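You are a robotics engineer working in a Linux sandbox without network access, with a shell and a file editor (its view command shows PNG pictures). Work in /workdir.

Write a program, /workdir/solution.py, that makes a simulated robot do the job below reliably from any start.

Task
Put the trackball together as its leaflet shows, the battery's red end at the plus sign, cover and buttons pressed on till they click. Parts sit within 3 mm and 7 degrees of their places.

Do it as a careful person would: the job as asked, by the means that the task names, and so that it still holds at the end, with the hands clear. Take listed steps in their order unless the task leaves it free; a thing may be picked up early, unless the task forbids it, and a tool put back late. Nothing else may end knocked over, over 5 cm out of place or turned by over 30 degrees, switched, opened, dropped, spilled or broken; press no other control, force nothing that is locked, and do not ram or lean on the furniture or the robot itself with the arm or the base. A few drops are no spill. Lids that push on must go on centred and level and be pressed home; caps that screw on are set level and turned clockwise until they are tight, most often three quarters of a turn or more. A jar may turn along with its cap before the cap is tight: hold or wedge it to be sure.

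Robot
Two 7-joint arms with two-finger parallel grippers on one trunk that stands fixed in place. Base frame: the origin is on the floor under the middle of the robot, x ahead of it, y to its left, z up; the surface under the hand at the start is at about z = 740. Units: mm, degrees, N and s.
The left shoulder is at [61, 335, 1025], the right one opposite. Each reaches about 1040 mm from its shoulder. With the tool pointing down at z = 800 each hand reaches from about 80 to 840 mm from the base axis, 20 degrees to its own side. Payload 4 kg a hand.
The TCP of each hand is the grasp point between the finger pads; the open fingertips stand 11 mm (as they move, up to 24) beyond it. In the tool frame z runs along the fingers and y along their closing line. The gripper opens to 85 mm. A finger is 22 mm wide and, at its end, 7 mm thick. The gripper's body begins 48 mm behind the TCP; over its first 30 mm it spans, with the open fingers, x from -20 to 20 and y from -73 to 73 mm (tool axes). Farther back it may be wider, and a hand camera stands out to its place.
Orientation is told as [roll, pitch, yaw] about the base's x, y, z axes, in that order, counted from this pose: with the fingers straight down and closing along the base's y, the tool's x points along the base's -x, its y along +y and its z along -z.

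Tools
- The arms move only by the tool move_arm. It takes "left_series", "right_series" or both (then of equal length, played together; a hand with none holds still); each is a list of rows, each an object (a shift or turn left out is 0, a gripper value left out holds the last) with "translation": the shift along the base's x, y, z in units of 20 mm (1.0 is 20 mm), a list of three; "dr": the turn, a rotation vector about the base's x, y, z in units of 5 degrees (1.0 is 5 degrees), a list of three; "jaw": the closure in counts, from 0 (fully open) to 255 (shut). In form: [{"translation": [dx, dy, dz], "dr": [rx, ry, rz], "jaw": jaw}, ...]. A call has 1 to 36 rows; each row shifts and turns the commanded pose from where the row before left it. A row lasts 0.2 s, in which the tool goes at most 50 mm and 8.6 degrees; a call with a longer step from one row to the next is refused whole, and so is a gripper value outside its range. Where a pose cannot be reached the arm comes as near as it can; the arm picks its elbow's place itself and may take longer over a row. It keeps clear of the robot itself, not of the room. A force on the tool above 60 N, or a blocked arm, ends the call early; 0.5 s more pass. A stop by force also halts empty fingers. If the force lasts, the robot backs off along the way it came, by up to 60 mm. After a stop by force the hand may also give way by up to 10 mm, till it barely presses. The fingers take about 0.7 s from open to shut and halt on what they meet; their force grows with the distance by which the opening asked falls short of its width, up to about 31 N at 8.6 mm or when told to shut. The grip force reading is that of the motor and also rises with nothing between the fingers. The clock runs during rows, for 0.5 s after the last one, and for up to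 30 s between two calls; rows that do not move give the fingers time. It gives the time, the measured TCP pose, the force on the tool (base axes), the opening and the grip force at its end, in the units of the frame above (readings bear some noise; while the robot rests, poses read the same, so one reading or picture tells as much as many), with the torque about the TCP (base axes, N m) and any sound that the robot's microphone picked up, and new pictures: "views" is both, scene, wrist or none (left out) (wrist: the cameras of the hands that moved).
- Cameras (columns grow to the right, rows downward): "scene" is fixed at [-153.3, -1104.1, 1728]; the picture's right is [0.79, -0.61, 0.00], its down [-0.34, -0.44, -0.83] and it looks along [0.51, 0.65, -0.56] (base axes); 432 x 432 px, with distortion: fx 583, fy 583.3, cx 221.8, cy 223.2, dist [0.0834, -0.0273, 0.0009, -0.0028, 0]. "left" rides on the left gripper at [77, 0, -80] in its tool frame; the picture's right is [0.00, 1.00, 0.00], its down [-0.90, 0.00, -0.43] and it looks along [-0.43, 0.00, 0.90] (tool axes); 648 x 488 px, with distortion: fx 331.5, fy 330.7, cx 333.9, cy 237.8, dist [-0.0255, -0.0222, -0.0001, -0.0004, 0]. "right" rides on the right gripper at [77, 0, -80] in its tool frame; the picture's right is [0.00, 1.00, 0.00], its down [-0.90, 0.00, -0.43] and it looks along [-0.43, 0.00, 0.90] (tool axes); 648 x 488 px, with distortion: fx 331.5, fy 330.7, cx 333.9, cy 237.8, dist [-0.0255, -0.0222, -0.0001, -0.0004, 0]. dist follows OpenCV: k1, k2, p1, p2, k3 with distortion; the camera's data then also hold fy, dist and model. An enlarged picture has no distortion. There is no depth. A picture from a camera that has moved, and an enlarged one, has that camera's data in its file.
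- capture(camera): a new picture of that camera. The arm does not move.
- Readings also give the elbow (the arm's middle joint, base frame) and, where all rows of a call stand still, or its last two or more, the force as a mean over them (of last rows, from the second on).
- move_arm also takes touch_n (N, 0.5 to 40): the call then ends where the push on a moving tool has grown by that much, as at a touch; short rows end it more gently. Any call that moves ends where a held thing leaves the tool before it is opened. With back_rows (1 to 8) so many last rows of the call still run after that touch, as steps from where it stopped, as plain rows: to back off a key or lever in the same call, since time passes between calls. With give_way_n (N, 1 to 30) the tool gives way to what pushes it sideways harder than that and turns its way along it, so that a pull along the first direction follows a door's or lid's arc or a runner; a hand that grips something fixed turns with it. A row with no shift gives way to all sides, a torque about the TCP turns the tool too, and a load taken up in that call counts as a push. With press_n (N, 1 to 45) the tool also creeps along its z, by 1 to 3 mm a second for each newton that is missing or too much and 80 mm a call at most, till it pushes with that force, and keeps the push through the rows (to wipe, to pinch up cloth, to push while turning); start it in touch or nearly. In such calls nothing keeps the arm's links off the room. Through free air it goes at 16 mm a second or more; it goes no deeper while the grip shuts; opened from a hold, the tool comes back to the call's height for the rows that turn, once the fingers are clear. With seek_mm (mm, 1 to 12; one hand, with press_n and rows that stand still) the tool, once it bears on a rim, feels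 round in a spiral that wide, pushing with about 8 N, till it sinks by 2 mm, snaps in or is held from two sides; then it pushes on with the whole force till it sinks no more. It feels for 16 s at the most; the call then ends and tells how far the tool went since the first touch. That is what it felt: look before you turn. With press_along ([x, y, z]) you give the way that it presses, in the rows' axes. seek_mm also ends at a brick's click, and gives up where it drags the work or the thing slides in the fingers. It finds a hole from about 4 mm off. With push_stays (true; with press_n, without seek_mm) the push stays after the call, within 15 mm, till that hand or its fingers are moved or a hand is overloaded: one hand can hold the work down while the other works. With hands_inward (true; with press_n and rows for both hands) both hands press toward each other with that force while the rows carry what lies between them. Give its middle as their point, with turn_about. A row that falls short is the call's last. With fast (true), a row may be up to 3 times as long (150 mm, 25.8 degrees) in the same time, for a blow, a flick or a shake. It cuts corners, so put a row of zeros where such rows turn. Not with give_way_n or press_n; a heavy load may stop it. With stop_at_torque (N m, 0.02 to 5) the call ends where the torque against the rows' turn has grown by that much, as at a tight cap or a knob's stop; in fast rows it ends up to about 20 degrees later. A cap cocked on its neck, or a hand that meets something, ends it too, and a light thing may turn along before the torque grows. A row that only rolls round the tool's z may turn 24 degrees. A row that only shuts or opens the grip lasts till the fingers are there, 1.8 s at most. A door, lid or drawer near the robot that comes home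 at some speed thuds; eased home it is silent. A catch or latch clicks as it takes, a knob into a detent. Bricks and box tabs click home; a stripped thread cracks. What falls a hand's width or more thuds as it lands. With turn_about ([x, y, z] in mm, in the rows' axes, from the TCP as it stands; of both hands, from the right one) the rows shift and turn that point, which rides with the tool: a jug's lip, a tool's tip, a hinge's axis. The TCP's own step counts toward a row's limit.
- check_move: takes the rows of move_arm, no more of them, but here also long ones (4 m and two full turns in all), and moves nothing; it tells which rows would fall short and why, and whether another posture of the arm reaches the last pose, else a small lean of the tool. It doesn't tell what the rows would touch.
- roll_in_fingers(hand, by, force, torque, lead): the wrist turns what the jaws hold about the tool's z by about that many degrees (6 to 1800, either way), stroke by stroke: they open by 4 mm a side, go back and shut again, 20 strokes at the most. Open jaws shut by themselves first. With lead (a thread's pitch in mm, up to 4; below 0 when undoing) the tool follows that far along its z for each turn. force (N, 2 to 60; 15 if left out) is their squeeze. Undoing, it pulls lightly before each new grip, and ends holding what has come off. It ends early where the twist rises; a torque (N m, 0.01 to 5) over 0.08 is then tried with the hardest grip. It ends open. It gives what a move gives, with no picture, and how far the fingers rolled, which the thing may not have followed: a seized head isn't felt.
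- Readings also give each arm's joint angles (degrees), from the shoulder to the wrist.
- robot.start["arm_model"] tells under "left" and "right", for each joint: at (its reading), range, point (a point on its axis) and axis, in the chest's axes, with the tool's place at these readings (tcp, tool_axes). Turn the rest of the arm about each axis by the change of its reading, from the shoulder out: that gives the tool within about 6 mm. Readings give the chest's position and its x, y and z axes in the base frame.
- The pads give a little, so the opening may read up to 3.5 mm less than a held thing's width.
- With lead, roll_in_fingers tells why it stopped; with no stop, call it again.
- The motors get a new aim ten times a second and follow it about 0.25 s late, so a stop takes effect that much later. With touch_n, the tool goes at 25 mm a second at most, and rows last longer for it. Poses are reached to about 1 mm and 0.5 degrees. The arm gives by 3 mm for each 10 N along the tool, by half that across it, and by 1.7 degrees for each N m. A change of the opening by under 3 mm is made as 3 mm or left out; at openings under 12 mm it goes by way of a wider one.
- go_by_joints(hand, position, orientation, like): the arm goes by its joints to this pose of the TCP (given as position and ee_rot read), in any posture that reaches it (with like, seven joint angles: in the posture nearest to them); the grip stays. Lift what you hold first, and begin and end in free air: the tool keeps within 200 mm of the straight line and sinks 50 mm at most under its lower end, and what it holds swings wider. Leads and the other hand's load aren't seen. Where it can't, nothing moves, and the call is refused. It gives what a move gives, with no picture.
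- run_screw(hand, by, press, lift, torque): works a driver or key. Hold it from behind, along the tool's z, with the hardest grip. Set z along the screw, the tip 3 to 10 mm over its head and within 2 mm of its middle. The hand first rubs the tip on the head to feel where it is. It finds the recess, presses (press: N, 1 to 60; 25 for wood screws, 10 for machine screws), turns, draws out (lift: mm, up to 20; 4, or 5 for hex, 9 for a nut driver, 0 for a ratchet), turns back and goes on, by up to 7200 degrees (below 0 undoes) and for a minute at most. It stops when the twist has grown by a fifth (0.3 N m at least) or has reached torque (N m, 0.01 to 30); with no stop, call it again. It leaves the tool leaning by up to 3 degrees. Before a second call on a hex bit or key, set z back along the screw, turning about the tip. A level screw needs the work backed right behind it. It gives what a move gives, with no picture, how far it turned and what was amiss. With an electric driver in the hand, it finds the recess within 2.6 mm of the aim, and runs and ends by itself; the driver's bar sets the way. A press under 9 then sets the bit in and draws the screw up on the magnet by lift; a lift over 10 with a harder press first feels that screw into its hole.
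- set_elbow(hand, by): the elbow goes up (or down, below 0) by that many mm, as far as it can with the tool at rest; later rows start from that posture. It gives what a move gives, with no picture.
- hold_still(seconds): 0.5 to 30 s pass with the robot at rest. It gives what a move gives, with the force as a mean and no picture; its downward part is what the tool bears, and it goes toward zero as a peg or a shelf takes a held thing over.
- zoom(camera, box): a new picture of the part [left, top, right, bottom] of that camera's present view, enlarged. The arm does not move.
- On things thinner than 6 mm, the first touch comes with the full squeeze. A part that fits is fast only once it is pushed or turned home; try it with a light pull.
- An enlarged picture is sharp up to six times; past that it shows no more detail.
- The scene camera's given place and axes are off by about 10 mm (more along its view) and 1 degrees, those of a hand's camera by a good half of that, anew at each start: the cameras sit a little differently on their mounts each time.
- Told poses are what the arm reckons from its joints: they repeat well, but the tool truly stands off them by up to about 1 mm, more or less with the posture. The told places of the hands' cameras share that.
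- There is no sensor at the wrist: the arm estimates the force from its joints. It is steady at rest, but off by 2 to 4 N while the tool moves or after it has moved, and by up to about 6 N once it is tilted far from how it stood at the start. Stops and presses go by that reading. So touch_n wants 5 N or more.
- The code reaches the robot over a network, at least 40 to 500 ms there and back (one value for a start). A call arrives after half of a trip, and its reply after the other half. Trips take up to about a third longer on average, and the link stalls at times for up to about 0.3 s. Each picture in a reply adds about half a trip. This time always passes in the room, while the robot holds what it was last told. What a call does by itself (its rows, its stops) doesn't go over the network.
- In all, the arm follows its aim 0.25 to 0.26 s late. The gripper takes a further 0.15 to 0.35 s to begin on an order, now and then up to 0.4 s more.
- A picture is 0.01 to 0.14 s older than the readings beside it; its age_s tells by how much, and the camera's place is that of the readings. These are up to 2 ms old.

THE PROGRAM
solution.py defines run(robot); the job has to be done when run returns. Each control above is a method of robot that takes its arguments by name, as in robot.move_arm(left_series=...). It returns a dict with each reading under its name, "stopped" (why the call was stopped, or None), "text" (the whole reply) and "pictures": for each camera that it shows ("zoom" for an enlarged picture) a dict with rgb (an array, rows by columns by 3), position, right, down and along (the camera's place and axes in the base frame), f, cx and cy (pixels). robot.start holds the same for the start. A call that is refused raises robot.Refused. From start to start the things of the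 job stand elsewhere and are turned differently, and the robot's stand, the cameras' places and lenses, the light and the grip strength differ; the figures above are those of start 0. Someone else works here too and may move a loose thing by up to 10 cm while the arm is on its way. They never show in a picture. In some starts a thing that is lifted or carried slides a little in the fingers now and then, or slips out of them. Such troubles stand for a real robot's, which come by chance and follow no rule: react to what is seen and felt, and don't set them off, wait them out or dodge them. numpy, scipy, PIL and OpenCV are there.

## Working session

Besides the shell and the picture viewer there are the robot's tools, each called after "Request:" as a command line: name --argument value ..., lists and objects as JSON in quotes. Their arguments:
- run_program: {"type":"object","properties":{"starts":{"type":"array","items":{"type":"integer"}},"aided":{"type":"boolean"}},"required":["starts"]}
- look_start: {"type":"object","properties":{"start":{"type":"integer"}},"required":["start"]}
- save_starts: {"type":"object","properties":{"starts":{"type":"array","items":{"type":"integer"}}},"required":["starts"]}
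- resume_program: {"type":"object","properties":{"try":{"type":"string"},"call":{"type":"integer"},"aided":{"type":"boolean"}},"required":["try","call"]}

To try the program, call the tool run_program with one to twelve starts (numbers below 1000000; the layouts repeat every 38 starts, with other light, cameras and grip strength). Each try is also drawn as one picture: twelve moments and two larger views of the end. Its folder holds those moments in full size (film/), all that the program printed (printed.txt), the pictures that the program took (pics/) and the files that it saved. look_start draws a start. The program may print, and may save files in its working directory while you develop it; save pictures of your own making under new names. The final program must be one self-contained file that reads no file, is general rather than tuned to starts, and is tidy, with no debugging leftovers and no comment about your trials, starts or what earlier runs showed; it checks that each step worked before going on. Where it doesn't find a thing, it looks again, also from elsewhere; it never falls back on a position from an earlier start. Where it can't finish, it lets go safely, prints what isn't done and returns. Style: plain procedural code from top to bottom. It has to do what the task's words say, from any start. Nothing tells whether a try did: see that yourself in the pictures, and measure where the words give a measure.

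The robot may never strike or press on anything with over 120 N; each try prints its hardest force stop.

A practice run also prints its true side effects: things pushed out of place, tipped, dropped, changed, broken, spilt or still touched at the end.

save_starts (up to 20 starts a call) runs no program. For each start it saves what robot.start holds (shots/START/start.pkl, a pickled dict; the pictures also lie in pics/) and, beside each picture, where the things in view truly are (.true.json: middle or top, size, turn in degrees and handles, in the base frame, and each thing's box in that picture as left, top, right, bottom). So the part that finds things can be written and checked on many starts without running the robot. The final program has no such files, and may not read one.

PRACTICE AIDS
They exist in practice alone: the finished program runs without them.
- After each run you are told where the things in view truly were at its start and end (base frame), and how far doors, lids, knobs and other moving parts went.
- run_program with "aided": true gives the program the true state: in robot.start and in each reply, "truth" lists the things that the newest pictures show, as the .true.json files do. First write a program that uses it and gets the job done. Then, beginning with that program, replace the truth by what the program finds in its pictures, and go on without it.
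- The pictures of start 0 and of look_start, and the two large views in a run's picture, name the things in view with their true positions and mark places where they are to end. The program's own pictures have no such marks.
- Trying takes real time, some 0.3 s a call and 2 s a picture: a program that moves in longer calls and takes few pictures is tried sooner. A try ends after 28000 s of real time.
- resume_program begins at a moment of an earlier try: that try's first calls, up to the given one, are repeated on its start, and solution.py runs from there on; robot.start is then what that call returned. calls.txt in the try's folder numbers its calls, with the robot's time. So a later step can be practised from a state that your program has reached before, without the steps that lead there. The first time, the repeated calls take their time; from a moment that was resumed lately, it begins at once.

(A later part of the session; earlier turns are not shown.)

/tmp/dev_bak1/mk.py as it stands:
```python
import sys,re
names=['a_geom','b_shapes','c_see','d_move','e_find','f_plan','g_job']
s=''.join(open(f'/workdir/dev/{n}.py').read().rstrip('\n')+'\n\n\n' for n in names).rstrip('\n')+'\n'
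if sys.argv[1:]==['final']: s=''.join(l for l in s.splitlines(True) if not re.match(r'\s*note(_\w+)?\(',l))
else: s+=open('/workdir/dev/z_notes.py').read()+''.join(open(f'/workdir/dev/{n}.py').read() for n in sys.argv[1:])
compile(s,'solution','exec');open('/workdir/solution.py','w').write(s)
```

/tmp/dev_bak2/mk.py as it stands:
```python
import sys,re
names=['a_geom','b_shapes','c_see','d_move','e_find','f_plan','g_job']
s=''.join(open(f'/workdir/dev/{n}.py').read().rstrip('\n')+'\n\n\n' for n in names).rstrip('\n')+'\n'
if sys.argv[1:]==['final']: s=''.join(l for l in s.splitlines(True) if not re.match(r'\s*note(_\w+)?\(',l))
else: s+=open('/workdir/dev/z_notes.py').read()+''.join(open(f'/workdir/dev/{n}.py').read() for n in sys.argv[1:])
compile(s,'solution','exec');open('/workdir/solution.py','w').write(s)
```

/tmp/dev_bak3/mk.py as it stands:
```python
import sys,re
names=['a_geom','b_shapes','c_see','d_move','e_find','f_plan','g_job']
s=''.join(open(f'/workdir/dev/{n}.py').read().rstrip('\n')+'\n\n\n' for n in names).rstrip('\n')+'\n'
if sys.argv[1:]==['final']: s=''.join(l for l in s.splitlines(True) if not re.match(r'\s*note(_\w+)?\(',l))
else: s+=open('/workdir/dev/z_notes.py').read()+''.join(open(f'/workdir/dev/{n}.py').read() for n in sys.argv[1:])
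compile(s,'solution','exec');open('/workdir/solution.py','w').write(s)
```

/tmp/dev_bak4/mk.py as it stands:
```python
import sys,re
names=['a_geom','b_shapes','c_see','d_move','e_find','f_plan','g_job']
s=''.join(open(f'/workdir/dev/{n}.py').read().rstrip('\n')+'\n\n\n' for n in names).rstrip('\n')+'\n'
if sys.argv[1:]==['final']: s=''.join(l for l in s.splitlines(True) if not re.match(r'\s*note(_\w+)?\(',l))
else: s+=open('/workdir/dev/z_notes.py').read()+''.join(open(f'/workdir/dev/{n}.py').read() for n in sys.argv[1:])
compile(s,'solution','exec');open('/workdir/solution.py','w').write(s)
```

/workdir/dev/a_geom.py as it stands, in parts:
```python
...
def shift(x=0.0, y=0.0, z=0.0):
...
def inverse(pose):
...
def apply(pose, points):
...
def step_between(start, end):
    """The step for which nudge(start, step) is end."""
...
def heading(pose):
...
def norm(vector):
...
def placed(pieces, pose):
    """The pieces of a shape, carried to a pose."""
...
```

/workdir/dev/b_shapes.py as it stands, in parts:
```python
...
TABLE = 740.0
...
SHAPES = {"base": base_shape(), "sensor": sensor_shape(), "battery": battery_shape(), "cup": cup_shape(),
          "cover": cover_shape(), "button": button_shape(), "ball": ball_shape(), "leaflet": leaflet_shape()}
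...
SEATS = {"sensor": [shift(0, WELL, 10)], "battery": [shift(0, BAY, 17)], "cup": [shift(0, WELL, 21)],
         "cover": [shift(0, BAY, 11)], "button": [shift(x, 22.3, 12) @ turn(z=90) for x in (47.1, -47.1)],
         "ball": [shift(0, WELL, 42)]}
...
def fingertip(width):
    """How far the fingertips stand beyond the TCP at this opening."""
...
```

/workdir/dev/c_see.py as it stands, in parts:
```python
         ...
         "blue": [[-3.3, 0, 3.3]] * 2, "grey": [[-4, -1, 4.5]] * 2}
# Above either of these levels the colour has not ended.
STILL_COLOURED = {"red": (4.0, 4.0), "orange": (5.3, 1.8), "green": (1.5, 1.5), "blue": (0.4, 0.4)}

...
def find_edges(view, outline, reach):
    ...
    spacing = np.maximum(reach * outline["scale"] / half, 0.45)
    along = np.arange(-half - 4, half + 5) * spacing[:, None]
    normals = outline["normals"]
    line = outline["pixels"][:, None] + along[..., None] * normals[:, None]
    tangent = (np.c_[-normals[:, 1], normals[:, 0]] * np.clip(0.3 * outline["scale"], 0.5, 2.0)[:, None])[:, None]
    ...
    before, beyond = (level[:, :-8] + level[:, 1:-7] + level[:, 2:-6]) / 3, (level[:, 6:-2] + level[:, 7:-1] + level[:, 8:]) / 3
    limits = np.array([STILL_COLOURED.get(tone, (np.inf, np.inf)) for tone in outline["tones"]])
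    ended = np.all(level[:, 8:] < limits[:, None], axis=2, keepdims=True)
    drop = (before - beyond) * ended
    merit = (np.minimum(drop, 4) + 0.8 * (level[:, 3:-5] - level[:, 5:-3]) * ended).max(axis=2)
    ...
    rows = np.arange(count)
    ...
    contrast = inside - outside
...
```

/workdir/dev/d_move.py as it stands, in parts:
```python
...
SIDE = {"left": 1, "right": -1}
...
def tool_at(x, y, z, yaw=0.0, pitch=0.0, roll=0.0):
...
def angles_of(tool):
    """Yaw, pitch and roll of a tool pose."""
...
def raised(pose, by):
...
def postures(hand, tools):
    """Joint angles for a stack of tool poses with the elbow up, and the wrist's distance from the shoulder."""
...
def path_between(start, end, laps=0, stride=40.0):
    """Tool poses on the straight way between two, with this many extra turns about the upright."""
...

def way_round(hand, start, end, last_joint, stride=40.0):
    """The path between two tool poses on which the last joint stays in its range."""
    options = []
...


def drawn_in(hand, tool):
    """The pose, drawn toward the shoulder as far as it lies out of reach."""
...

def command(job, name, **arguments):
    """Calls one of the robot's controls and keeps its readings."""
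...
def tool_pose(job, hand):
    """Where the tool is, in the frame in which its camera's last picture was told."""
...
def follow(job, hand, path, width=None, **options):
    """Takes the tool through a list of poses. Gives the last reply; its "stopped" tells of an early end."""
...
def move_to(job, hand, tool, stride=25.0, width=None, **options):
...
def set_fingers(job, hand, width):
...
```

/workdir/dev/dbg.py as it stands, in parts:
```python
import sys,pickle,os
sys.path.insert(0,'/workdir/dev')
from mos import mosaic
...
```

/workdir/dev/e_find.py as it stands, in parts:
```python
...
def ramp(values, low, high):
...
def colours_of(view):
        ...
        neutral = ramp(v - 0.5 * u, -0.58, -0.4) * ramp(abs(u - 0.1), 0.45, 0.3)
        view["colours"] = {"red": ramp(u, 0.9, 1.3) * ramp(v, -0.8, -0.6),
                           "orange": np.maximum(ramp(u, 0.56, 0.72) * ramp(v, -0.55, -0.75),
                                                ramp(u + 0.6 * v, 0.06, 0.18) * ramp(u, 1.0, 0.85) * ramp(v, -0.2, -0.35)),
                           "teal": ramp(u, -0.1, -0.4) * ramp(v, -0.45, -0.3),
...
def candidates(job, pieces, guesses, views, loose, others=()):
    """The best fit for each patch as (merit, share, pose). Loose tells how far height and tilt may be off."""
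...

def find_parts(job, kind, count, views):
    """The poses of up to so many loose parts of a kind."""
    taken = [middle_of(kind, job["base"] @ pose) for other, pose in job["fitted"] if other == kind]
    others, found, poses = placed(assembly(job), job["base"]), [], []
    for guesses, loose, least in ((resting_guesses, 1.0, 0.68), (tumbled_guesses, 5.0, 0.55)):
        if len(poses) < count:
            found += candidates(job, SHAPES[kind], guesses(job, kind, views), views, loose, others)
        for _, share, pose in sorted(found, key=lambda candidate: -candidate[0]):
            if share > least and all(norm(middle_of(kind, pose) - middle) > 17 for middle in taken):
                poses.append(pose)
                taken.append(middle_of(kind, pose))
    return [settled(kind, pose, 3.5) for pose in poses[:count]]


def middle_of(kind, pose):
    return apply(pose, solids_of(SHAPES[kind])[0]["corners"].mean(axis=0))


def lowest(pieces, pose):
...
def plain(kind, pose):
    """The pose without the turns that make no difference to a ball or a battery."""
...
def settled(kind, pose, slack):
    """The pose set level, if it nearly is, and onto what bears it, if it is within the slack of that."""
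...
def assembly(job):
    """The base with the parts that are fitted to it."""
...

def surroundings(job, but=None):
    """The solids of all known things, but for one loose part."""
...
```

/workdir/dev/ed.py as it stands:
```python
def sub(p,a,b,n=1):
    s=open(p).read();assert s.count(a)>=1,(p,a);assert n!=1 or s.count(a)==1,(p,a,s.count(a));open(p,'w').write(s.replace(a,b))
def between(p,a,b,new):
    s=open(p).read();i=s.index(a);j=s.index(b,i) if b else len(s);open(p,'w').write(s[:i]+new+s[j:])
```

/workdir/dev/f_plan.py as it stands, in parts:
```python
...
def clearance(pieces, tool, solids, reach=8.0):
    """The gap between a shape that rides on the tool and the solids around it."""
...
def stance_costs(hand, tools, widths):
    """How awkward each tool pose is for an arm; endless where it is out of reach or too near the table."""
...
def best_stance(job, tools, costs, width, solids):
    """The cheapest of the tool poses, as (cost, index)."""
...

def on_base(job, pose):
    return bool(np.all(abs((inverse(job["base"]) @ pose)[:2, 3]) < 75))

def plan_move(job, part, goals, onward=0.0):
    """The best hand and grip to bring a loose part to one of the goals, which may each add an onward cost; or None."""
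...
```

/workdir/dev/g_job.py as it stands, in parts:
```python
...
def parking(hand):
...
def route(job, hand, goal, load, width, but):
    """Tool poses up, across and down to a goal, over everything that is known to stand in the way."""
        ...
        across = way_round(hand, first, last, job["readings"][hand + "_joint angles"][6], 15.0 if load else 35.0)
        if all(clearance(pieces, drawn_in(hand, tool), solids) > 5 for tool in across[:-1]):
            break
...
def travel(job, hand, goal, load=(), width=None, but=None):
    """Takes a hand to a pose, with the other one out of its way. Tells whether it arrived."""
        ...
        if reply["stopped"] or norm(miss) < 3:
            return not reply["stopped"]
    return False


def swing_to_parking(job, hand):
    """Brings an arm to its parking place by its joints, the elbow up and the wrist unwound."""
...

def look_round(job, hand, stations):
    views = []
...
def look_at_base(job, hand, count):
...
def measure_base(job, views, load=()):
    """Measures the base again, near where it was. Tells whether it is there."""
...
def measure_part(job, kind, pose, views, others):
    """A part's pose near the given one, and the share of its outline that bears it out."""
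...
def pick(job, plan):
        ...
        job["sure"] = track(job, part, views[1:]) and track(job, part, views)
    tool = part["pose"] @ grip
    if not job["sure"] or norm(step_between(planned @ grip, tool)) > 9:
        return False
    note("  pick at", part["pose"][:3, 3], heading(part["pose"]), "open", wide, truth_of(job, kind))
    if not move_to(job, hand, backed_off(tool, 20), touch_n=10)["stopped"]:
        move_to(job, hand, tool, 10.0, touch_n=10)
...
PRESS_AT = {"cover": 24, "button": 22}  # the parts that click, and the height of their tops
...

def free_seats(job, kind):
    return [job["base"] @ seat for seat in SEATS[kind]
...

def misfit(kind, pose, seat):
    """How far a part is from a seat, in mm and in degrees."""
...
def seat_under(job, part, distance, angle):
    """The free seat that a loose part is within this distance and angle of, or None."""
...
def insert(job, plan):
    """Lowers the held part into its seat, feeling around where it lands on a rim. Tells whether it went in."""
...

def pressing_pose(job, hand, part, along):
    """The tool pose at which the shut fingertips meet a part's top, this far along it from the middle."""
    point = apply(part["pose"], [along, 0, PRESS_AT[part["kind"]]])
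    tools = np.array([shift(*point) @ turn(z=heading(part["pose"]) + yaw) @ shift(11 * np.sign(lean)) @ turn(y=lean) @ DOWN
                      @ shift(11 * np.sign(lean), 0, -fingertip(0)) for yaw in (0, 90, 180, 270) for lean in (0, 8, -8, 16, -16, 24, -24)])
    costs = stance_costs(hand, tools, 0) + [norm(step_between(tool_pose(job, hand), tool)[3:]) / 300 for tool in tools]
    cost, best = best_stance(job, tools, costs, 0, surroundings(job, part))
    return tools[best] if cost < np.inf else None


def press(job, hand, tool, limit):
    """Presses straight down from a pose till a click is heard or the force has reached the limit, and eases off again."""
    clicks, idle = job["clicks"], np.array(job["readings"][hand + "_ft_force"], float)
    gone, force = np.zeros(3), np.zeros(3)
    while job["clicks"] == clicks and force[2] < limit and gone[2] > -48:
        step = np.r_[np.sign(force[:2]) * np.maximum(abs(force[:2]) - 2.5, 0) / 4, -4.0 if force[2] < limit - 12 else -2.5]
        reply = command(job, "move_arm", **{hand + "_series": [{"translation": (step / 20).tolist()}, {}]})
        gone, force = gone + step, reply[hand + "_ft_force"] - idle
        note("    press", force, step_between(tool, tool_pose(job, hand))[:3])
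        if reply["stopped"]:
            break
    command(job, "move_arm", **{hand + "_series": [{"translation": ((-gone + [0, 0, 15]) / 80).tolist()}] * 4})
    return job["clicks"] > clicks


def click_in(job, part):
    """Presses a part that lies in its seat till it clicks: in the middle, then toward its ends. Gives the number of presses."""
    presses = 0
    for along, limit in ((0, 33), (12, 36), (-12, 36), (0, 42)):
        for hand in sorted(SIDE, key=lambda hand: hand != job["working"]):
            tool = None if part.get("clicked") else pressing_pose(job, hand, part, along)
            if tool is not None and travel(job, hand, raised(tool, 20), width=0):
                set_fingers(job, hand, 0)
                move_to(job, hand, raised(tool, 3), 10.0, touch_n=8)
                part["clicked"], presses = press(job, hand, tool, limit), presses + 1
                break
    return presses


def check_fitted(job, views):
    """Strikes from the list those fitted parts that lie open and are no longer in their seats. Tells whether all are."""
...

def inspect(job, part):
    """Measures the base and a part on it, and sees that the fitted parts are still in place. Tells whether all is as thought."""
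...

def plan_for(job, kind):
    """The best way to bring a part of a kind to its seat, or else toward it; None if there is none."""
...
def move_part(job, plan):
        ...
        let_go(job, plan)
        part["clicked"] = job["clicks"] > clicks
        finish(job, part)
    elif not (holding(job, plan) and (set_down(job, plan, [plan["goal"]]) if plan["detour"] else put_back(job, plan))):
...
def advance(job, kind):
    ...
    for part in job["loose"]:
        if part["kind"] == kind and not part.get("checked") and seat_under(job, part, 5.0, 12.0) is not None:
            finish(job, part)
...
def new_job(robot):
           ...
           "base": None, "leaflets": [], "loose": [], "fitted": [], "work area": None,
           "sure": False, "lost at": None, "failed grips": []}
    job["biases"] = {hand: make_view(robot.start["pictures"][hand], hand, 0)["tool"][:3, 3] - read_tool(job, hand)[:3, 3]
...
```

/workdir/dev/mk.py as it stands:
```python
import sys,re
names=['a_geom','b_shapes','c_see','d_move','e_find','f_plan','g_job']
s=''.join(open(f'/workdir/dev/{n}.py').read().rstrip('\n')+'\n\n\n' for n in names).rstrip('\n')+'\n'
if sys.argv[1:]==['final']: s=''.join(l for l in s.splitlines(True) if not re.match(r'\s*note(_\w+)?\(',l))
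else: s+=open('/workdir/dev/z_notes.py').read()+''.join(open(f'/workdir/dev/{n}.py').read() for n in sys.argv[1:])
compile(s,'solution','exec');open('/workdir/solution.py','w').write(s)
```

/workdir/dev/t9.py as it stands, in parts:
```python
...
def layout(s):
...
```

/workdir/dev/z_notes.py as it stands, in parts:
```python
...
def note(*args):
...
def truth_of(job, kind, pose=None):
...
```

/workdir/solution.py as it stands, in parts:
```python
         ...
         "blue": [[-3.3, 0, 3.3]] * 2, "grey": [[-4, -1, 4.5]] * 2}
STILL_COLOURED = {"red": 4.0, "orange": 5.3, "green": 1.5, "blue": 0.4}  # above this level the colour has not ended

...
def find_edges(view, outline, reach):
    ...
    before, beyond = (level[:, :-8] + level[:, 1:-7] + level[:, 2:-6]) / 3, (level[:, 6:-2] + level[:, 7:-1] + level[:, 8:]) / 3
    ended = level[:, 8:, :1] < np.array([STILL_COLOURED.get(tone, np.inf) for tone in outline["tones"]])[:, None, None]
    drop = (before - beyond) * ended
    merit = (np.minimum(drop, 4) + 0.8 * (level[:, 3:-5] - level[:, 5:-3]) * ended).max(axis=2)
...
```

```bash
cd /workdir/dev && python3 - <<'E'
import sys;sys.path.insert(0,'/workdir/dev')
from ed import *
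sub('c_see.py','''# Above either of these levels the colour has not ended.
STILL_COLOURED = {"red": (4.0, 4.0), "orange": (5.3, 1.8), "green": (1.5, 1.5), "blue": (0.4, 0.4)}''','''STILL_COLOURED = {"red": 4.0, "orange": 5.3, "green": 1.5, "blue": 0.4}  # above this level the colour has not ended''')
sub('c_see.py','''    limits = np.array([STILL_COLOURED.get(tone, (np.inf, np.inf)) for tone in outline["tones"]])
    ended = np.all(level[:, 8:] < limits[:, None], axis=2, keepdims=True)
''','''    ended = level[:, 8:, :1] < np.array([STILL_COLOURED.get(tone, np.inf) for tone in outline["tones"]])[:, None, None]
''')
sub('e_find.py','''        view["colours"] = {"red": ramp(u, 0.9, 1.3) * ramp(v, -0.8, -0.6),
                           "orange": np.maximum(ramp(u, 0.56, 0.72) * ramp(v, -0.55, -0.75),
                                                ramp(u + 0.6 * v, 0.06, 0.18) * ramp(u, 1.0, 0.85) * ramp(v, -0.2, -0.35)),''',
'''        orange_in_glare = ramp(u + 0.6 * v, 0.06, 0.18) * ramp(u, 1.0, 0.85) * ramp(v, -0.2, -0.35)
        view["colours"] = {"red": ramp(u, 0.9, 1.3) * ramp(v, -0.8, -0.6),
                           "orange": np.maximum(ramp(u, 0.56, 0.72) * ramp(v, -0.55, -0.75), orange_in_glare),''')
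# way_round
between('d_move.py','def way_round','def drawn_in','')
sub('d_move.py','''def command(job''','''def way_round(hand, start, end, last_joint, stride):
    """The path between two tool poses on which the wrist neither winds up nor straightens; if need be, by way of upright."""
    options = []
    for laps, upright in itertools.product((0, 1, -1), (False, True)):
        first, last = [tool_at(*pose[:3, 3], angles_of(pose)[0]) if upright else pose for pose in (start, end)]
        path = path_between(start, first) * upright + path_between(first, last, laps, stride) + path_between(last, end) * upright
        path = [drawn_in(hand, tool) for tool in path]
        joints = postures(hand, np.array(path))[0]
        wound = abs(np.unwrap(np.r_[last_joint, joints[:, 6]], period=360)[-1]) - 176
        straightened = min(joints[0, 5], joints[-1, 5], 30) - 3 - joints[:, 5].min()
        options.append((max(wound, 0) + max(straightened, 0), len(path), path))
    return min(options, key=lambda option: option[:2])[2]


def command(job''')
sub('d_move.py','''        if reply["stopped"]:
            break
    return reply''','''        if reply["stopped"] or norm(step_between(path[:first + 36][-1], tool_pose(job, hand))) > 8:
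            break
    return reply''')
sub('g_job.py','''if all(clearance(pieces, drawn_in(hand, tool), solids) > 5 for tool in across[:-1]):''','''if all(clearance(pieces, tool, solids) > 5 for tool in across[:-1]):''')
sub('g_job.py','''            return not reply["stopped"]
    return False
''','''            return not reply["stopped"]
        if tangled(job, hand):
            swing_to_parking(job, hand)
    return False
''')
between('g_job.py','def swing_to_parking','def look_round','''def tangled(job, hand):
    """Whether the elbow has come down, or the wrist has flipped or is wound up."""
    joints = job["readings"][hand + "_joint angles"]
    return abs(joints[2]) > 70 or abs(joints[4]) > 168 or joints[5] < 8 or abs(joints[6]) > 173


def swing_to_parking(job, hand):
    """Lifts a hand, and brings it to its parking place by its joints, the elbow up and the wrist unwound."""
    tool, goal = tool_pose(job, hand), parking(hand)
    if tool[2, 3] < TABLE + 180:
        move_to(job, hand, drawn_in(hand, raised(tool, 70)))
        move_to(job, hand, drawn_in(hand, shift(min(600 - tool[0, 3], 0), 0, TABLE + 220 - tool[2, 3]) @ tool))
    yaw, pitch, roll = angles_of(goal)
    try:
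        command(job, "go_by_joints", hand=hand, position=goal[:3, 3].tolist(), orientation=[roll, pitch, yaw],
                like=postures(hand, goal[None])[0][0].tolist())
    except job["robot"].Refused:
        note("  go_by_joints refused", hand)
        follow(job, hand, route(job, hand, goal, (), None, None))


def park(job, hand):
    job["working"] = hand
    if not travel(job, hand, parking(hand), width=85):
        swing_to_parking(job, hand)
    job["working"] = None


''')
# pressing
between('g_job.py','def pressing_pose','def click_in','''def pressing_pose(job, hand, part, along):
    """The tool pose at which the shut fingertips meet a part's top, this far along it from the middle."""
    point = apply(part["pose"], [along, 0, PRESS_AT[part["kind"]]])
    stances = list(itertools.product((0, 90, 180, 270), (0, 8, -8, 16, -16, 24, -24)))
    tools = np.array([tool_at(*point, heading(part["pose"]) + yaw, lean) @ shift(9 * np.sign(lean), 0, -fingertip(0))
                      for yaw, lean in stances])
    costs = stance_costs(hand, tools, 0) + [norm(step_between(tool_pose(job, hand), tool)[3:]) / 300 for tool in tools]
    costs += [1.0 + (yaw % 180 > 0) if lean else 0.0 for yaw, lean in stances]
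    cost, best = best_stance(job, tools, costs, 0, surroundings(job, part))
    return (cost, hand, tools[best])


def press(job, hand, tool, limit):
    """Presses down from a pose till a click is heard, the force is at its limit or the fingers slide, and eases off again."""
    clicks, idle = job["clicks"], np.array(job["readings"][hand + "_ft_force"], float)
    asked, force = np.zeros(3), np.zeros(3)
    while job["clicks"] == clicks and force[2] < limit and asked[2] > -48:
        step = np.r_[np.sign(force[:2]) * np.maximum(abs(force[:2]) - 2.5, 0) / 4, -4.0 if force[2] < limit - 12 else -2.5]
        reply = command(job, "move_arm", **{hand + "_series": [{"translation": (step / 20).tolist()}, {}]})
        asked, force = asked + step, reply[hand + "_ft_force"] - idle
        gone = step_between(tool, tool_pose(job, hand))
        note("    press", force, gone[:3])
        if reply["stopped"] or norm(gone[:2]) > 4 or gone[2] < -9:
            break
    command(job, "move_arm", **{hand + "_series": [{"translation": ((-asked + [0, 0, 15]) / 80).tolist()}] * 4})
    return job["clicks"] > clicks


''')
between('g_job.py','def click_in','def check_fitted','''def click_in(job, part):
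    """Presses a part that lies in its seat: in the middle, then toward its ends. Tells whether it clicked."""
    for along, limit in ((0, 33), (10, 36), (-10, 36), (0, 42)):
        options = [pressing_pose(job, hand, part, along) for hand in SIDE]
        cost, hand, tool = min(options, key=lambda option: option[0] + 1.5 * (option[1] != job["working"]))
        note("  press with", hand, cost, angles_of(tool))
        if cost < np.inf and travel(job, hand, raised(tool, 20), width=0):
            set_fingers(job, hand, 0)
            move_to(job, hand, raised(tool, 3), 10.0, touch_n=8)
            if press(job, hand, tool, limit):
                return True
    return False


''')
between('g_job.py','def inspect','def plan_for','''def inspect(job, part=None):
    """Measures the base and a part on it, and sees that the fitted parts are still in place. Tells whether all is as thought."""
    views = look_at_base(job, job["working"] or "left", 2)
    job["sure"] = measure_base(job, views)
    if job["sure"] and part:
        part["pose"], share = measure_part(job, part["kind"], part["pose"], views, surroundings(job, part))
        note("  inspect", part["kind"], share, [misfit(part["kind"], part["pose"], job["base"] @ seat) for seat in SEATS[part["kind"]]], truth_of(job, part["kind"], part["pose"]))
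        job["sure"] = share > 0.5
    job["sure"] = job["sure"] and check_fitted(job, views)
    if not job["sure"]:
        job["lost at"] = raised(job["base"], 16)[:3, 3]
    return job["sure"]


def tick_off(job, part, seat):
    job["loose"] = [other for other in job["loose"] if other is not part]
    job["fitted"].append((part["kind"], inverse(job["base"]) @ seat))


def finish(job, part, clicked=False):
    """Checks a part that has been let go in its seat, presses it home if it clicks, and ticks it off."""
    kind, part["checked"] = part["kind"], True
    seat = seat_under(job, part, 7.0, 15.0) if clicked or inspect(job, part) else None
    if seat is None:
        return
    if kind not in PRESS_AT:
        if kind == "ball" or seat_under(job, part, 2.6, 7.0) is not None:
            tick_off(job, part, seat)
    elif clicked or click_in(job, part):
        tick_off(job, part, seat)
        inspect(job)
    else:
        inspect(job, part)


''')
sub('g_job.py','''        part["clicked"] = job["clicks"] > clicks
        finish(job, part)''','''        finish(job, part, job["clicks"] > clicks)''')
sub('g_job.py','''seat_under(job, part, 5.0, 12.0) is not None:''','''seat_under(job, part, 7.0, 20.0) is not None:''')
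# doubtful places
sub('g_job.py','''    tool = part["pose"] @ grip
    if not job["sure"] or norm''','''    tool = part["pose"] @ grip
    if not job["sure"]:
        job["failed grips"].append((hand, tool))
        job["vain looks"].append((kind, middle_of(kind, planned)))
    if not job["sure"] or norm''')
sub('g_job.py','''"failed grips": []}''','''"failed grips": [], "vain looks": []}''')
between('e_find.py','def find_parts','def middle_of','''def find_parts(job, kind, count, views):
    """The poses of up to so many loose parts of a kind. Places where a close look has found none count less."""
    taken = [middle_of(kind, job["base"] @ pose) for other, pose in job["fitted"] if other == kind]
    others, poses = placed(assembly(job), job["base"]), []
    found = candidates(job, SHAPES[kind], [(0.8, [seat]) for seat in free_seats(job, kind)], views, 1.0, others)
    for guesses, loose, least in ((resting_guesses, 1.0, 0.68), (tumbled_guesses, 5.0, 0.55)):
        if len(poses) < count:
            found += candidates(job, SHAPES[kind], guesses(job, kind, views), views, loose, others)
        for _, share, pose in sorted(found, key=lambda candidate: -candidate[0]):
            middle = middle_of(kind, pose)
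            doubt = 0.1 * sum(other == kind and norm(middle - place) < 30 for other, place in job["vain looks"])
            if share - doubt > least and all(norm(middle - other) > 17 for other in taken):
                poses.append(plain(kind, pose) if on_base(job, pose) else settled(kind, pose, 3.5))
                taken.append(middle)
    return poses[:count]


''')
# move helpers
import re
g=open('g_job.py').read();i=g.index('def free_seats');j=g.index('def misfit');fs=g[i:j];open('g_job.py','w').write(g[:i]+g[j:])
f=open('f_plan.py').read();i=f.index('def on_base');j=f.index('def plan_move');ob=f[i:j];open('f_plan.py','w').write(f[:i]+f[j:])
sub('e_find.py','def surroundings',fs+ob+'def surroundings')
E
python3 - <<'E'
import sys;sys.path.insert(0,'/workdir/dev')
import t9,numpy as np
D=[]
for s in range(38):
    T=t9.layout(s);P=np.array([p['pose'][:2,3] for p in T['loose']]);D.append([s,*T['base'][:2,3],np.linalg.norm(P-T['base'][:2,3],axis=1).max(),*P.min(0),*P.max(0)])
D=np.array(D);print(D.min(0),D.max(0))
E
```

```text
[   0.    512.   -109.    188.77  435.   -310.    626.     72.  ] [ 37.   703.   170.   310.82 576.   -52.   765.   334.  ]
```

```bash
cd /workdir/dev && python3 mk.py && ls ../runs/031_start48 && cat ../runs/031_start48/printed.txt | tail -5; ls ../runs | tail -3; ls /workdir
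```

```text
calls.txt
film
film.png
notes.txt
pics
printed.txt
solution.py
views.pkl
283.9 SETBACK ['button']
412.5 SETBACK ['button']
The trackball is assembled.
031_start24
031_start48
031_start52
dev
pics
runs
shots
solution.py
start0
```

Request:
run_program --starts '[48,52,128,139,147,150]'

```text
start 48: the program ran to its end; ended at 480 s after 254 calls; force stops 0; side effects: none; picture: runs/032_start48/film.png
truly, at the start (base frame, mm): trackball base middle [630.0, 94.0, 754.0], turned -92.0 degrees; sensor board middle [508.0, 123.0, 745.0], turned 138.0 degrees; blue battery middle [632.0, 205.0, 747.0], turned 119.0 degrees; bearing cup middle [517.0, 216.0, 748.0], turned -17.0 degrees; trackball ball middle [689.0, -53.0, 766.0], turned -73.0 degrees; palm cover middle [514.0, -163.0, 752.0], turned -125.0 degrees; click button middle [567.0, -49.0, 750.0], turned 39.0 degrees; click button middle [601.0, -143.0, 750.0], turned 20.0 degrees; wax tin middle [551.0, 355.0, 758.0], turned -90.0 degrees; oil bottle middle [551.0, 428.0, 778.0], turned -90.0 degrees; polish bottle middle [551.0, 495.0, 793.0], turned -90.0 degrees; green damper box middle [546.0, -285.0, 758.0], turned -93.0 degrees; button holder middle [616.0, -77.0, 747.0], turned -93.0 degrees; red spring box middle [451.0, -285.0, 758.0], turned -85.0 degrees; ball stand middle [689.0, -53.0, 744.0], turned -73.0 degrees; yellow switch box middle [356.0, -285.0, 758.0], turned -98.0 degrees
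truly, at the end (base frame, mm): trackball base middle [630.0, 94.0, 754.0], turned -92.0 degrees; sensor board middle [656.0, 93.0, 755.0], turned -92.0 degrees; bearing cup middle [656.0, 94.0, 769.0], turned 44.0 degrees; trackball ball middle [656.0, 94.0, 782.0], turned -75.0 degrees; palm cover middle [587.0, 96.0, 763.0], turned 88.0 degrees; click button middle [654.0, 141.0, 763.0], turned 88.0 degrees; click button middle [651.0, 47.0, 763.0], turned 88.0 degrees; teal keycap box middle [346.0, -395.0, 758.0], turned -86.0 degrees; purple cable box middle [441.0, -395.0, 758.0], turned -96.0 degrees; polish bottle middle [551.0, 495.0, 793.0], turned -90.0 degrees; brown carton left bottom flap middle [341.0, -575.0, 748.0], turned to 0.0 degrees (shut 90.0, open 0.0); brown carton left wall middle [426.0, -575.0, 748.0], turned to 2.0 degrees (shut 90.0, open 0.0); oil bottle middle [551.0, 428.0, 778.0], turned -90.0 degrees; orange stabiliser box middle [536.0, -395.0, 758.0], turned -87.0 degrees; brown carton front bottom flap middle [337.0, -610.0, 742.0], turned to 0.0 degrees (shut 90.0, open 0.0); brown carton middle [426.0, -610.0, 742.0], turned -90.0 degrees
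truly, parts that move: brown carton left bottom flap turns from 90 (shut) to 0 (open) degrees: 0 at the start, 0 to 0 on the way, 0 at the end; brown carton left wall turns from 90 (shut) to 0 (open) degrees: 2 at the start, 2 to 2 on the way, 2 at the end; brown carton front bottom flap turns from 90 (shut) to 0 (open) degrees: 0 at the start, 0 to 0 on the way, 0 at the end; brown carton left top flap turns from 90 (shut) to 0 (open) degrees: 0 at the start, 0 to 0 on the way, 0 at the end
114.9 SETBACK ['battery']
The trackball is assembled.

start 52: the program ran to its end; ended at 530 s after 256 calls; force stops 0; side effects: none; picture: runs/032_start52/film.png
truly, at the start (base frame, mm): trackball base middle [666.0, 14.0, 754.0], turned -87.0 degrees; sensor board middle [683.0, 202.0, 745.0], turned -5.0 degrees; blue battery middle [700.0, 137.0, 751.0], turned -68.0 degrees; bearing cup middle [575.0, 128.0, 748.0], turned -85.0 degrees; trackball ball middle [765.0, -49.0, 762.0], turned 99.0 degrees; palm cover middle [569.0, -138.0, 752.0], turned -70.0 degrees; click button middle [653.0, -92.0, 758.0], turned -84.0 degrees; click button middle [658.0, -136.0, 758.0], turned -84.0 degrees; yellow switch box middle [406.0, -335.0, 758.0], turned -98.0 degrees; red spring box middle [501.0, -335.0, 758.0], turned -85.0 degrees; button holder middle [656.0, -114.0, 747.0], turned -84.0 degrees; green damper box middle [596.0, -335.0, 758.0], turned -93.0 degrees; wax tin middle [601.0, 305.0, 758.0], turned -90.0 degrees; oil bottle middle [601.0, 378.0, 778.0], turned -90.0 degrees; card cradle middle [700.0, 137.0, 744.0], turned -68.0 degrees; teal keycap box middle [396.0, -445.0, 758.0], turned -86.0 degrees
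truly, at the end (base frame, mm): trackball base middle [666.0, 14.0, 754.0], turned -87.0 degrees; sensor board middle [692.0, 15.0, 755.0], turned 93.0 degrees; bearing cup middle [693.0, 15.0, 769.0], turned -161.0 degrees; trackball ball middle [693.0, 15.0, 782.0], turned 71.0 degrees; palm cover middle [623.0, 12.0, 763.0], turned 93.0 degrees; click button middle [686.0, 62.0, 763.0], turned -87.0 degrees; click button middle [690.0, -32.0, 763.0], turned -88.0 degrees; teal keycap box middle [396.0, -445.0, 758.0], turned -86.0 degrees; purple cable box middle [491.0, -445.0, 758.0], turned -96.0 degrees; yellow switch box middle [406.0, -335.0, 758.0], turned -98.0 degrees; brown carton left bottom flap middle [391.0, -625.0, 748.0], turned to 0.0 degrees (shut 90.0, open 0.0); red spring box middle [501.0, -335.0, 758.0], turned -85.0 degrees; polish bottle middle [601.0, 445.0, 793.0], turned -90.0 degrees; brown carton left wall middle [476.0, -625.0, 748.0], turned to 2.0 degrees (shut 90.0, open 0.0); orange stabiliser box middle [586.0, -445.0, 758.0], turned -87.0 degrees; brown carton front bottom flap middle [387.0, -660.0, 742.0], turned to 0.0 degrees (shut 90.0, open 0.0)
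truly, parts that move: brown carton left bottom flap turns from 90 (shut) to 0 (open) degrees: 0 at the start, 0 to 0 on the way, 0 at the end; brown carton left wall turns from 90 (shut) to 0 (open) degrees: 2 at the start, 2 to 2 on the way, 2 at the end; brown carton front bottom flap turns from 90 (shut) to 0 (open) degrees: 0 at the start, 0 to 0 on the way, 0 at the end
202.2 SETBACK ['cup']
The trackball is assembled.

start 128: the program ran to its end; ended at 481 s after 249 calls; force stops 0; side effects: none; picture: runs/032_start128/film.png
truly, at the start (base frame, mm): trackball base middle [666.0, 14.0, 754.0], turned -87.0 degrees; sensor board middle [683.0, 202.0, 745.0], turned -5.0 degrees; blue battery middle [700.0, 137.0, 751.0], turned -68.0 degrees; bearing cup middle [575.0, 128.0, 748.0], turned -85.0 degrees; trackball ball middle [765.0, -49.0, 762.0], turned 99.0 degrees; palm cover middle [569.0, -138.0, 752.0], turned -70.0 degrees; click button middle [653.0, -92.0, 758.0], turned -84.0 degrees; click button middle [658.0, -136.0, 758.0], turned -84.0 degrees; red spring box middle [501.0, -335.0, 758.0], turned -85.0 degrees; green damper box middle [596.0, -335.0, 758.0], turned -93.0 degrees; yellow switch box middle [406.0, -335.0, 758.0], turned -98.0 degrees; button holder middle [656.0, -114.0, 747.0], turned -84.0 degrees; purple cable box middle [491.0, -445.0, 758.0], turned -96.0 degrees; ball stand middle [731.0, -135.0, 744.0], turned -90.0 degrees; orange stabiliser box middle [586.0, -445.0, 758.0], turned -87.0 degrees; wax tin middle [601.0, 305.0, 758.0], turned -90.0 degrees
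truly, at the end (base frame, mm): trackball base middle [666.0, 14.0, 754.0], turned -87.0 degrees; sensor board middle [692.0, 16.0, 755.0], turned 93.0 degrees; bearing cup middle [693.0, 16.0, 769.0], turned -114.0 degrees; trackball ball middle [693.0, 16.0, 782.0], turned 99.0 degrees; palm cover middle [623.0, 12.0, 763.0], turned 93.0 degrees; click button middle [686.0, 62.0, 763.0], turned -88.0 degrees; click button middle [690.0, -32.0, 763.0], turned -88.0 degrees; teal keycap box middle [396.0, -445.0, 758.0], turned -86.0 degrees; purple cable box middle [491.0, -445.0, 758.0], turned -96.0 degrees; yellow switch box middle [406.0, -335.0, 758.0], turned -98.0 degrees; brown carton left bottom flap middle [391.0, -625.0, 748.0], turned to 0.0 degrees (shut 90.0, open 0.0); red spring box middle [501.0, -335.0, 758.0], turned -85.0 degrees; brown carton left wall middle [476.0, -625.0, 748.0], turned to 2.0 degrees (shut 90.0, open 0.0); orange stabiliser box middle [586.0, -445.0, 758.0], turned -87.0 degrees; brown carton front bottom flap middle [387.0, -660.0, 742.0], turned to 0.0 degrees (shut 90.0, open 0.0); brown carton middle [476.0, -660.0, 742.0], turned -90.0 degrees
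truly, parts that move: brown carton left bottom flap turns from 90 (shut) to 0 (open) degrees: 0 at the start, 0 to 0 on the way, 0 at the end; brown carton left wall turns from 90 (shut) to 0 (open) degrees: 2 at the start, 2 to 2 on the way, 2 at the end; brown carton front bottom flap turns from 90 (shut) to 0 (open) degrees: 0 at the start, 0 to 0 on the way, 0 at the end; brown carton left top flap turns from 90 (shut) to 0 (open) degrees: 0 at the start, 0 to 0 on the way, 0 at the end
145.9 SETBACK ['battery']
The trackball is assembled.

start 139: the program ran to its end; ended at 358 s after 235 calls; force stops 0; side effects: none; picture: runs/032_start139/film.png
truly, at the start (base frame, mm): trackball base middle [692.0, 77.0, 754.0], turned -97.0 degrees; sensor board middle [669.0, 266.0, 745.0], turned -64.0 degrees; blue battery middle [724.0, 213.0, 751.0], turned -91.0 degrees; bearing cup middle [538.0, 168.0, 748.0], turned -141.0 degrees; trackball ball middle [731.0, -39.0, 762.0], turned 6.0 degrees; palm cover middle [549.0, -46.0, 752.0], turned 73.0 degrees; click button middle [655.0, -51.0, 758.0], turned -100.0 degrees; click button middle [639.0, -161.0, 751.0], turned -2.0 degrees; wax tin middle [601.0, 355.0, 758.0], turned -90.0 degrees; oil bottle middle [601.0, 428.0, 778.0], turned -90.0 degrees; yellow switch box middle [406.0, -285.0, 758.0], turned -98.0 degrees; red spring box middle [501.0, -285.0, 758.0], turned -85.0 degrees; card cradle middle [724.0, 213.0, 744.0], turned -91.0 degrees; polish bottle middle [601.0, 495.0, 793.0], turned -90.0 degrees; green damper box middle [596.0, -285.0, 758.0], turned -93.0 degrees; teal keycap box middle [396.0, -395.0, 758.0], turned -86.0 degrees
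truly, at the end (base frame, mm): trackball base middle [692.0, 77.0, 754.0], turned -97.0 degrees; bearing cup middle [719.0, 74.0, 769.0], turned 90.0 degrees; trackball ball middle [719.0, 74.0, 782.0], turned 44.0 degrees; palm cover middle [649.0, 83.0, 763.0], turned -97.0 degrees; click button middle [720.0, 121.0, 763.0], turned -98.0 degrees; click button middle [708.0, 28.0, 763.0], turned 82.0 degrees; teal keycap box middle [396.0, -395.0, 758.0], turned -86.0 degrees; brown carton left bottom flap middle [391.0, -575.0, 748.0], turned to 0.0 degrees (shut 90.0, open 0.0); purple cable box middle [491.0, -395.0, 758.0], turned -96.0 degrees; brown carton left wall middle [476.0, -575.0, 748.0], turned to 2.0 degrees (shut 90.0, open 0.0); brown carton front bottom flap middle [387.0, -610.0, 742.0], turned to 0.0 degrees (shut 90.0, open 0.0); polish bottle middle [601.0, 495.0, 793.0], turned -90.0 degrees; yellow switch box middle [406.0, -285.0, 758.0], turned -98.0 degrees; brown carton middle [476.0, -610.0, 742.0], turned -90.0 degrees; oil bottle middle [601.0, 428.0, 778.0], turned -90.0 degrees; orange stabiliser box middle [586.0, -395.0, 758.0], turned -87.0 degrees
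truly, parts that move: brown carton left bottom flap turns from 90 (shut) to 0 (open) degrees: 0 at the start, 0 to 0 on the way, 0 at the end; brown carton left wall turns from 90 (shut) to 0 (open) degrees: 2 at the start, 2 to 2 on the way, 2 at the end; brown carton front bottom flap turns from 90 (shut) to 0 (open) degrees: 0 at the start, 0 to 0 on the way, 0 at the end
220.8 SETBACK ['button']
The trackball is assembled.

start 147: the program ran to its end; ended at 360 s after 232 calls; force stops 0; side effects: none; picture: runs/032_start147/film.png
truly, at the start (base frame, mm): trackball base middle [701.0, 48.0, 754.0], turned -90.0 degrees; sensor board middle [556.0, 89.0, 745.0], turned 71.0 degrees; blue battery middle [663.0, 227.0, 747.0], turned -26.0 degrees; bearing cup middle [677.0, 161.0, 748.0], turned -95.0 degrees; trackball ball middle [733.0, -83.0, 766.0], turned -82.0 degrees; palm cover middle [577.0, -10.0, 752.0], turned 107.0 degrees; click button middle [662.0, -96.0, 758.0], turned -89.0 degrees; click button middle [561.0, -114.0, 751.0], turned -146.0 degrees; red spring box middle [501.0, -335.0, 758.0], turned -85.0 degrees; yellow switch box middle [406.0, -335.0, 758.0], turned -98.0 degrees; green damper box middle [596.0, -335.0, 758.0], turned -93.0 degrees; wax tin middle [601.0, 305.0, 758.0], turned -90.0 degrees; purple cable box middle [491.0, -445.0, 758.0], turned -96.0 degrees; oil bottle middle [601.0, 378.0, 778.0], turned -90.0 degrees; button holder middle [663.0, -118.0, 747.0], turned -89.0 degrees; orange stabiliser box middle [586.0, -445.0, 758.0], turned -87.0 degrees
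truly, at the end (base frame, mm): trackball base middle [702.0, 48.0, 754.0], turned -90.0 degrees; sensor board middle [727.0, 48.0, 755.0], turned 90.0 degrees; bearing cup middle [728.0, 48.0, 769.0], turned -109.0 degrees; trackball ball middle [728.0, 48.0, 782.0], turned -82.0 degrees; palm cover middle [659.0, 49.0, 763.0], turned -90.0 degrees; click button middle [723.0, 1.0, 763.0], turned -90.0 degrees; click button middle [724.0, 95.0, 763.0], turned -91.0 degrees; teal keycap box middle [396.0, -445.0, 758.0], turned -86.0 degrees; purple cable box middle [491.0, -445.0, 758.0], turned -96.0 degrees; yellow switch box middle [406.0, -335.0, 758.0], turned -98.0 degrees; brown carton left bottom flap middle [391.0, -625.0, 748.0], turned to 0.0 degrees (shut 90.0, open 0.0); red spring box middle [501.0, -335.0, 758.0], turned -85.0 degrees; polish bottle middle [601.0, 445.0, 793.0], turned -90.0 degrees; brown carton left wall middle [476.0, -625.0, 748.0], turned to 2.0 degrees (shut 90.0, open 0.0); orange stabiliser box middle [586.0, -445.0, 758.0], turned -87.0 degrees; brown carton front bottom flap middle [387.0, -660.0, 742.0], turned to 0.0 degrees (shut 90.0, open 0.0)
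truly, parts that move: brown carton left bottom flap turns from 90 (shut) to 0 (open) degrees: 0 at the start, 0 to 0 on the way, 0 at the end; brown carton left wall turns from 90 (shut) to 0 (open) degrees: 2 at the start, 2 to 2 on the way, 2 at the end; brown carton front bottom flap turns from 90 (shut) to 0 (open) degrees: 0 at the start, 0 to 0 on the way, 0 at the end
The trackball is assembled.

start 150: the program ran to its end; ended at 356 s after 226 calls; force stops 0; side effects: none; picture: runs/032_start150/film.png
truly, at the start (base frame, mm): trackball base middle [698.0, 91.0, 754.0], turned -90.0 degrees; sensor board middle [553.0, 179.0, 745.0], turned -70.0 degrees; blue battery middle [614.0, 202.0, 747.0], turned -35.0 degrees; bearing cup middle [561.0, 68.0, 748.0], turned -51.0 degrees; trackball ball middle [729.0, -49.0, 766.0], turned -89.0 degrees; palm cover middle [560.0, -24.0, 752.0], turned 46.0 degrees; click button middle [645.0, -82.0, 758.0], turned -85.0 degrees; click button middle [563.0, -107.0, 751.0], turned 7.0 degrees; red spring box middle [501.0, -285.0, 758.0], turned -85.0 degrees; yellow switch box middle [406.0, -285.0, 758.0], turned -98.0 degrees; green damper box middle [596.0, -285.0, 758.0], turned -93.0 degrees; purple cable box middle [491.0, -395.0, 758.0], turned -96.0 degrees; orange stabiliser box middle [586.0, -395.0, 758.0], turned -87.0 degrees; button holder middle [648.0, -104.0, 747.0], turned -85.0 degrees; teal keycap box middle [396.0, -395.0, 758.0], turned -86.0 degrees; wax tin middle [601.0, 355.0, 758.0], turned -90.0 degrees
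truly, at the end (base frame, mm): trackball base middle [698.0, 91.0, 754.0], turned -90.0 degrees; bearing cup middle [724.0, 91.0, 769.0], turned -157.0 degrees; trackball ball middle [724.0, 91.0, 782.0], turned -118.0 degrees; palm cover middle [655.0, 91.0, 763.0], turned -90.0 degrees; click button middle [720.0, 44.0, 763.0], turned -90.0 degrees; click button middle [720.0, 138.0, 763.0], turned 91.0 degrees; teal keycap box middle [396.0, -395.0, 758.0], turned -86.0 degrees; brown carton left bottom flap middle [391.0, -575.0, 748.0], turned to 0.0 degrees (shut 90.0, open 0.0); purple cable box middle [491.0, -395.0, 758.0], turned -96.0 degrees; brown carton left wall middle [476.0, -575.0, 748.0], turned to 2.0 degrees (shut 90.0, open 0.0); brown carton front bottom flap middle [387.0, -610.0, 742.0], turned to 0.0 degrees (shut 90.0, open 0.0); yellow switch box middle [406.0, -285.0, 758.0], turned -98.0 degrees; brown carton middle [476.0, -610.0, 742.0], turned -90.0 degrees; orange stabiliser box middle [586.0, -395.0, 758.0], turned -87.0 degrees; red spring box middle [501.0, -285.0, 758.0], turned -85.0 degrees; brown carton left top flap middle [561.0, -575.0, 748.0], turned to 0.0 degrees (shut 90.0, open 0.0)
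truly, parts that move: brown carton left bottom flap turns from 90 (shut) to 0 (open) degrees: 0 at the start, 0 to 0 on the way, 0 at the end; brown carton left wall turns from 90 (shut) to 0 (open) degrees: 2 at the start, 2 to 2 on the way, 2 at the end; brown carton front bottom flap turns from 90 (shut) to 0 (open) degrees: 0 at the start, 0 to 0 on the way, 0 at the end; brown carton left top flap turns from 90 (shut) to 0 (open) degrees: 0 at the start, 0 to 0 on the way, 0 at the end
The trackball is assembled.
```

```bash
cd /workdir/dev && cat > rep.py <<'E'
import sys,glob,re
for d in sorted(glob.glob('/workdir/runs/%s*'%sys.argv[1]),key=lambda d:int(d.split('start')[1])):
    L=open(d+'/notes.txt').read().split('\n');s=int(d.split('start')[1])
    cnt=lambda k:sum(k in l for l in L)
    out='%d(L%d) snaps %d presses %d lowered %d miss %d pop %d other-sounds %s'%(s,s%38,cnt('snap'),cnt('press with'),cnt('lowered'),cnt('MISS'),cnt('pop'),[re.sub(r'.*heard','',l)[:20]+'@'+l.split()[0] for l in L if 'heard' in l and 'snap' not in l])
    tr=[float(l.split()[-1]) for l in L if 'track' in l and 0]
    low={k:min([float(re.search(p,l)[1]) for l in L if re.search(p,l)] or [9]) for k,p in (('track',r'track.*?\] ([0-9.]+)'),('held',r'  held \[.*?\] ([0-9.]+)'),('base',r'   base \[.*?\] ([0-9.]+)'),('insp',r'inspect \w+ ([0-9.]+)'),('still',r'still \w+ ([0-9.]+)'))}
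    print(out,' '.join('%s %d'%(k,100*v) for k,v in low.items()))
    for i,l in enumerate(L):
        if 'SETBACK' in l:
            prev=[x for x in L[max(0,i-6):i] if 'candidate' not in x][-2:]
            print('    ',l.split()[0],l.split()[-1],'<-',' ;; '.join(re.sub(r' +',' ',' '.join(x.split()[2:]))[:70] for x in prev))
E
python3 rep.py 032
```

```text
48(L10) snaps 3 presses 3 lowered 7 miss 0 pop 0 other-sounds [] track 83 held 67 base 74 insp 77 still 78
     114.9 ['battery'] <- down [-0.42 0.06 -0.98 -0.18 0.1 0.25] ;; closed 0.00
52(L14) snaps 3 presses 2 lowered 13 miss 0 pop 0 other-sounds [] track 0 held 74 base 60 insp 68 still 67
     202.2 ['cup'] <- track cup 1 [ 0.25 0.24 -0.8 -0.25 -0.65 0. ] 0.92 [-0.23 0.05 0.8 0.2 ;; track cup 1 [0. 0. 0. 0. 0. 0.] 0.00 [-0. 0. 0. 0. 0. -0.] 0.00
128(L14) snaps 3 presses 3 lowered 7 miss 0 pop 0 other-sounds [] track 76 held 73 base 73 insp 67 still 77
     145.9 ['battery'] <- [move_arm] ["stopped in row 5 (left hand): the force on the tool chang ;; lowered (0, 0) [0.48 0.6 7.67] fall 0.00 [-0.1 -1.1 -0.2]
139(L25) snaps 3 presses 3 lowered 8 miss 0 pop 0 other-sounds [] track 80 held 77 base 76 insp 87 still 75
     220.8 ['button'] <- track button 1 [-1.22 -1.49 1.49 -3.68 1.33 -0.88] 0.99 [ 0.33 0.52 -1 ;; track button 2 [-1.34 0.46 0.06 1.91 5.31 0.87] 1.00 [-0.66 0.24 -0.78
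147(L33) snaps 3 presses 3 lowered 8 miss 0 pop 0 other-sounds [] track 79 held 76 base 75 insp 74 still 83
150(L36) snaps 3 presses 3 lowered 7 miss 0 pop 0 other-sounds [] track 78 held 77 base 66 insp 70 still 79
```

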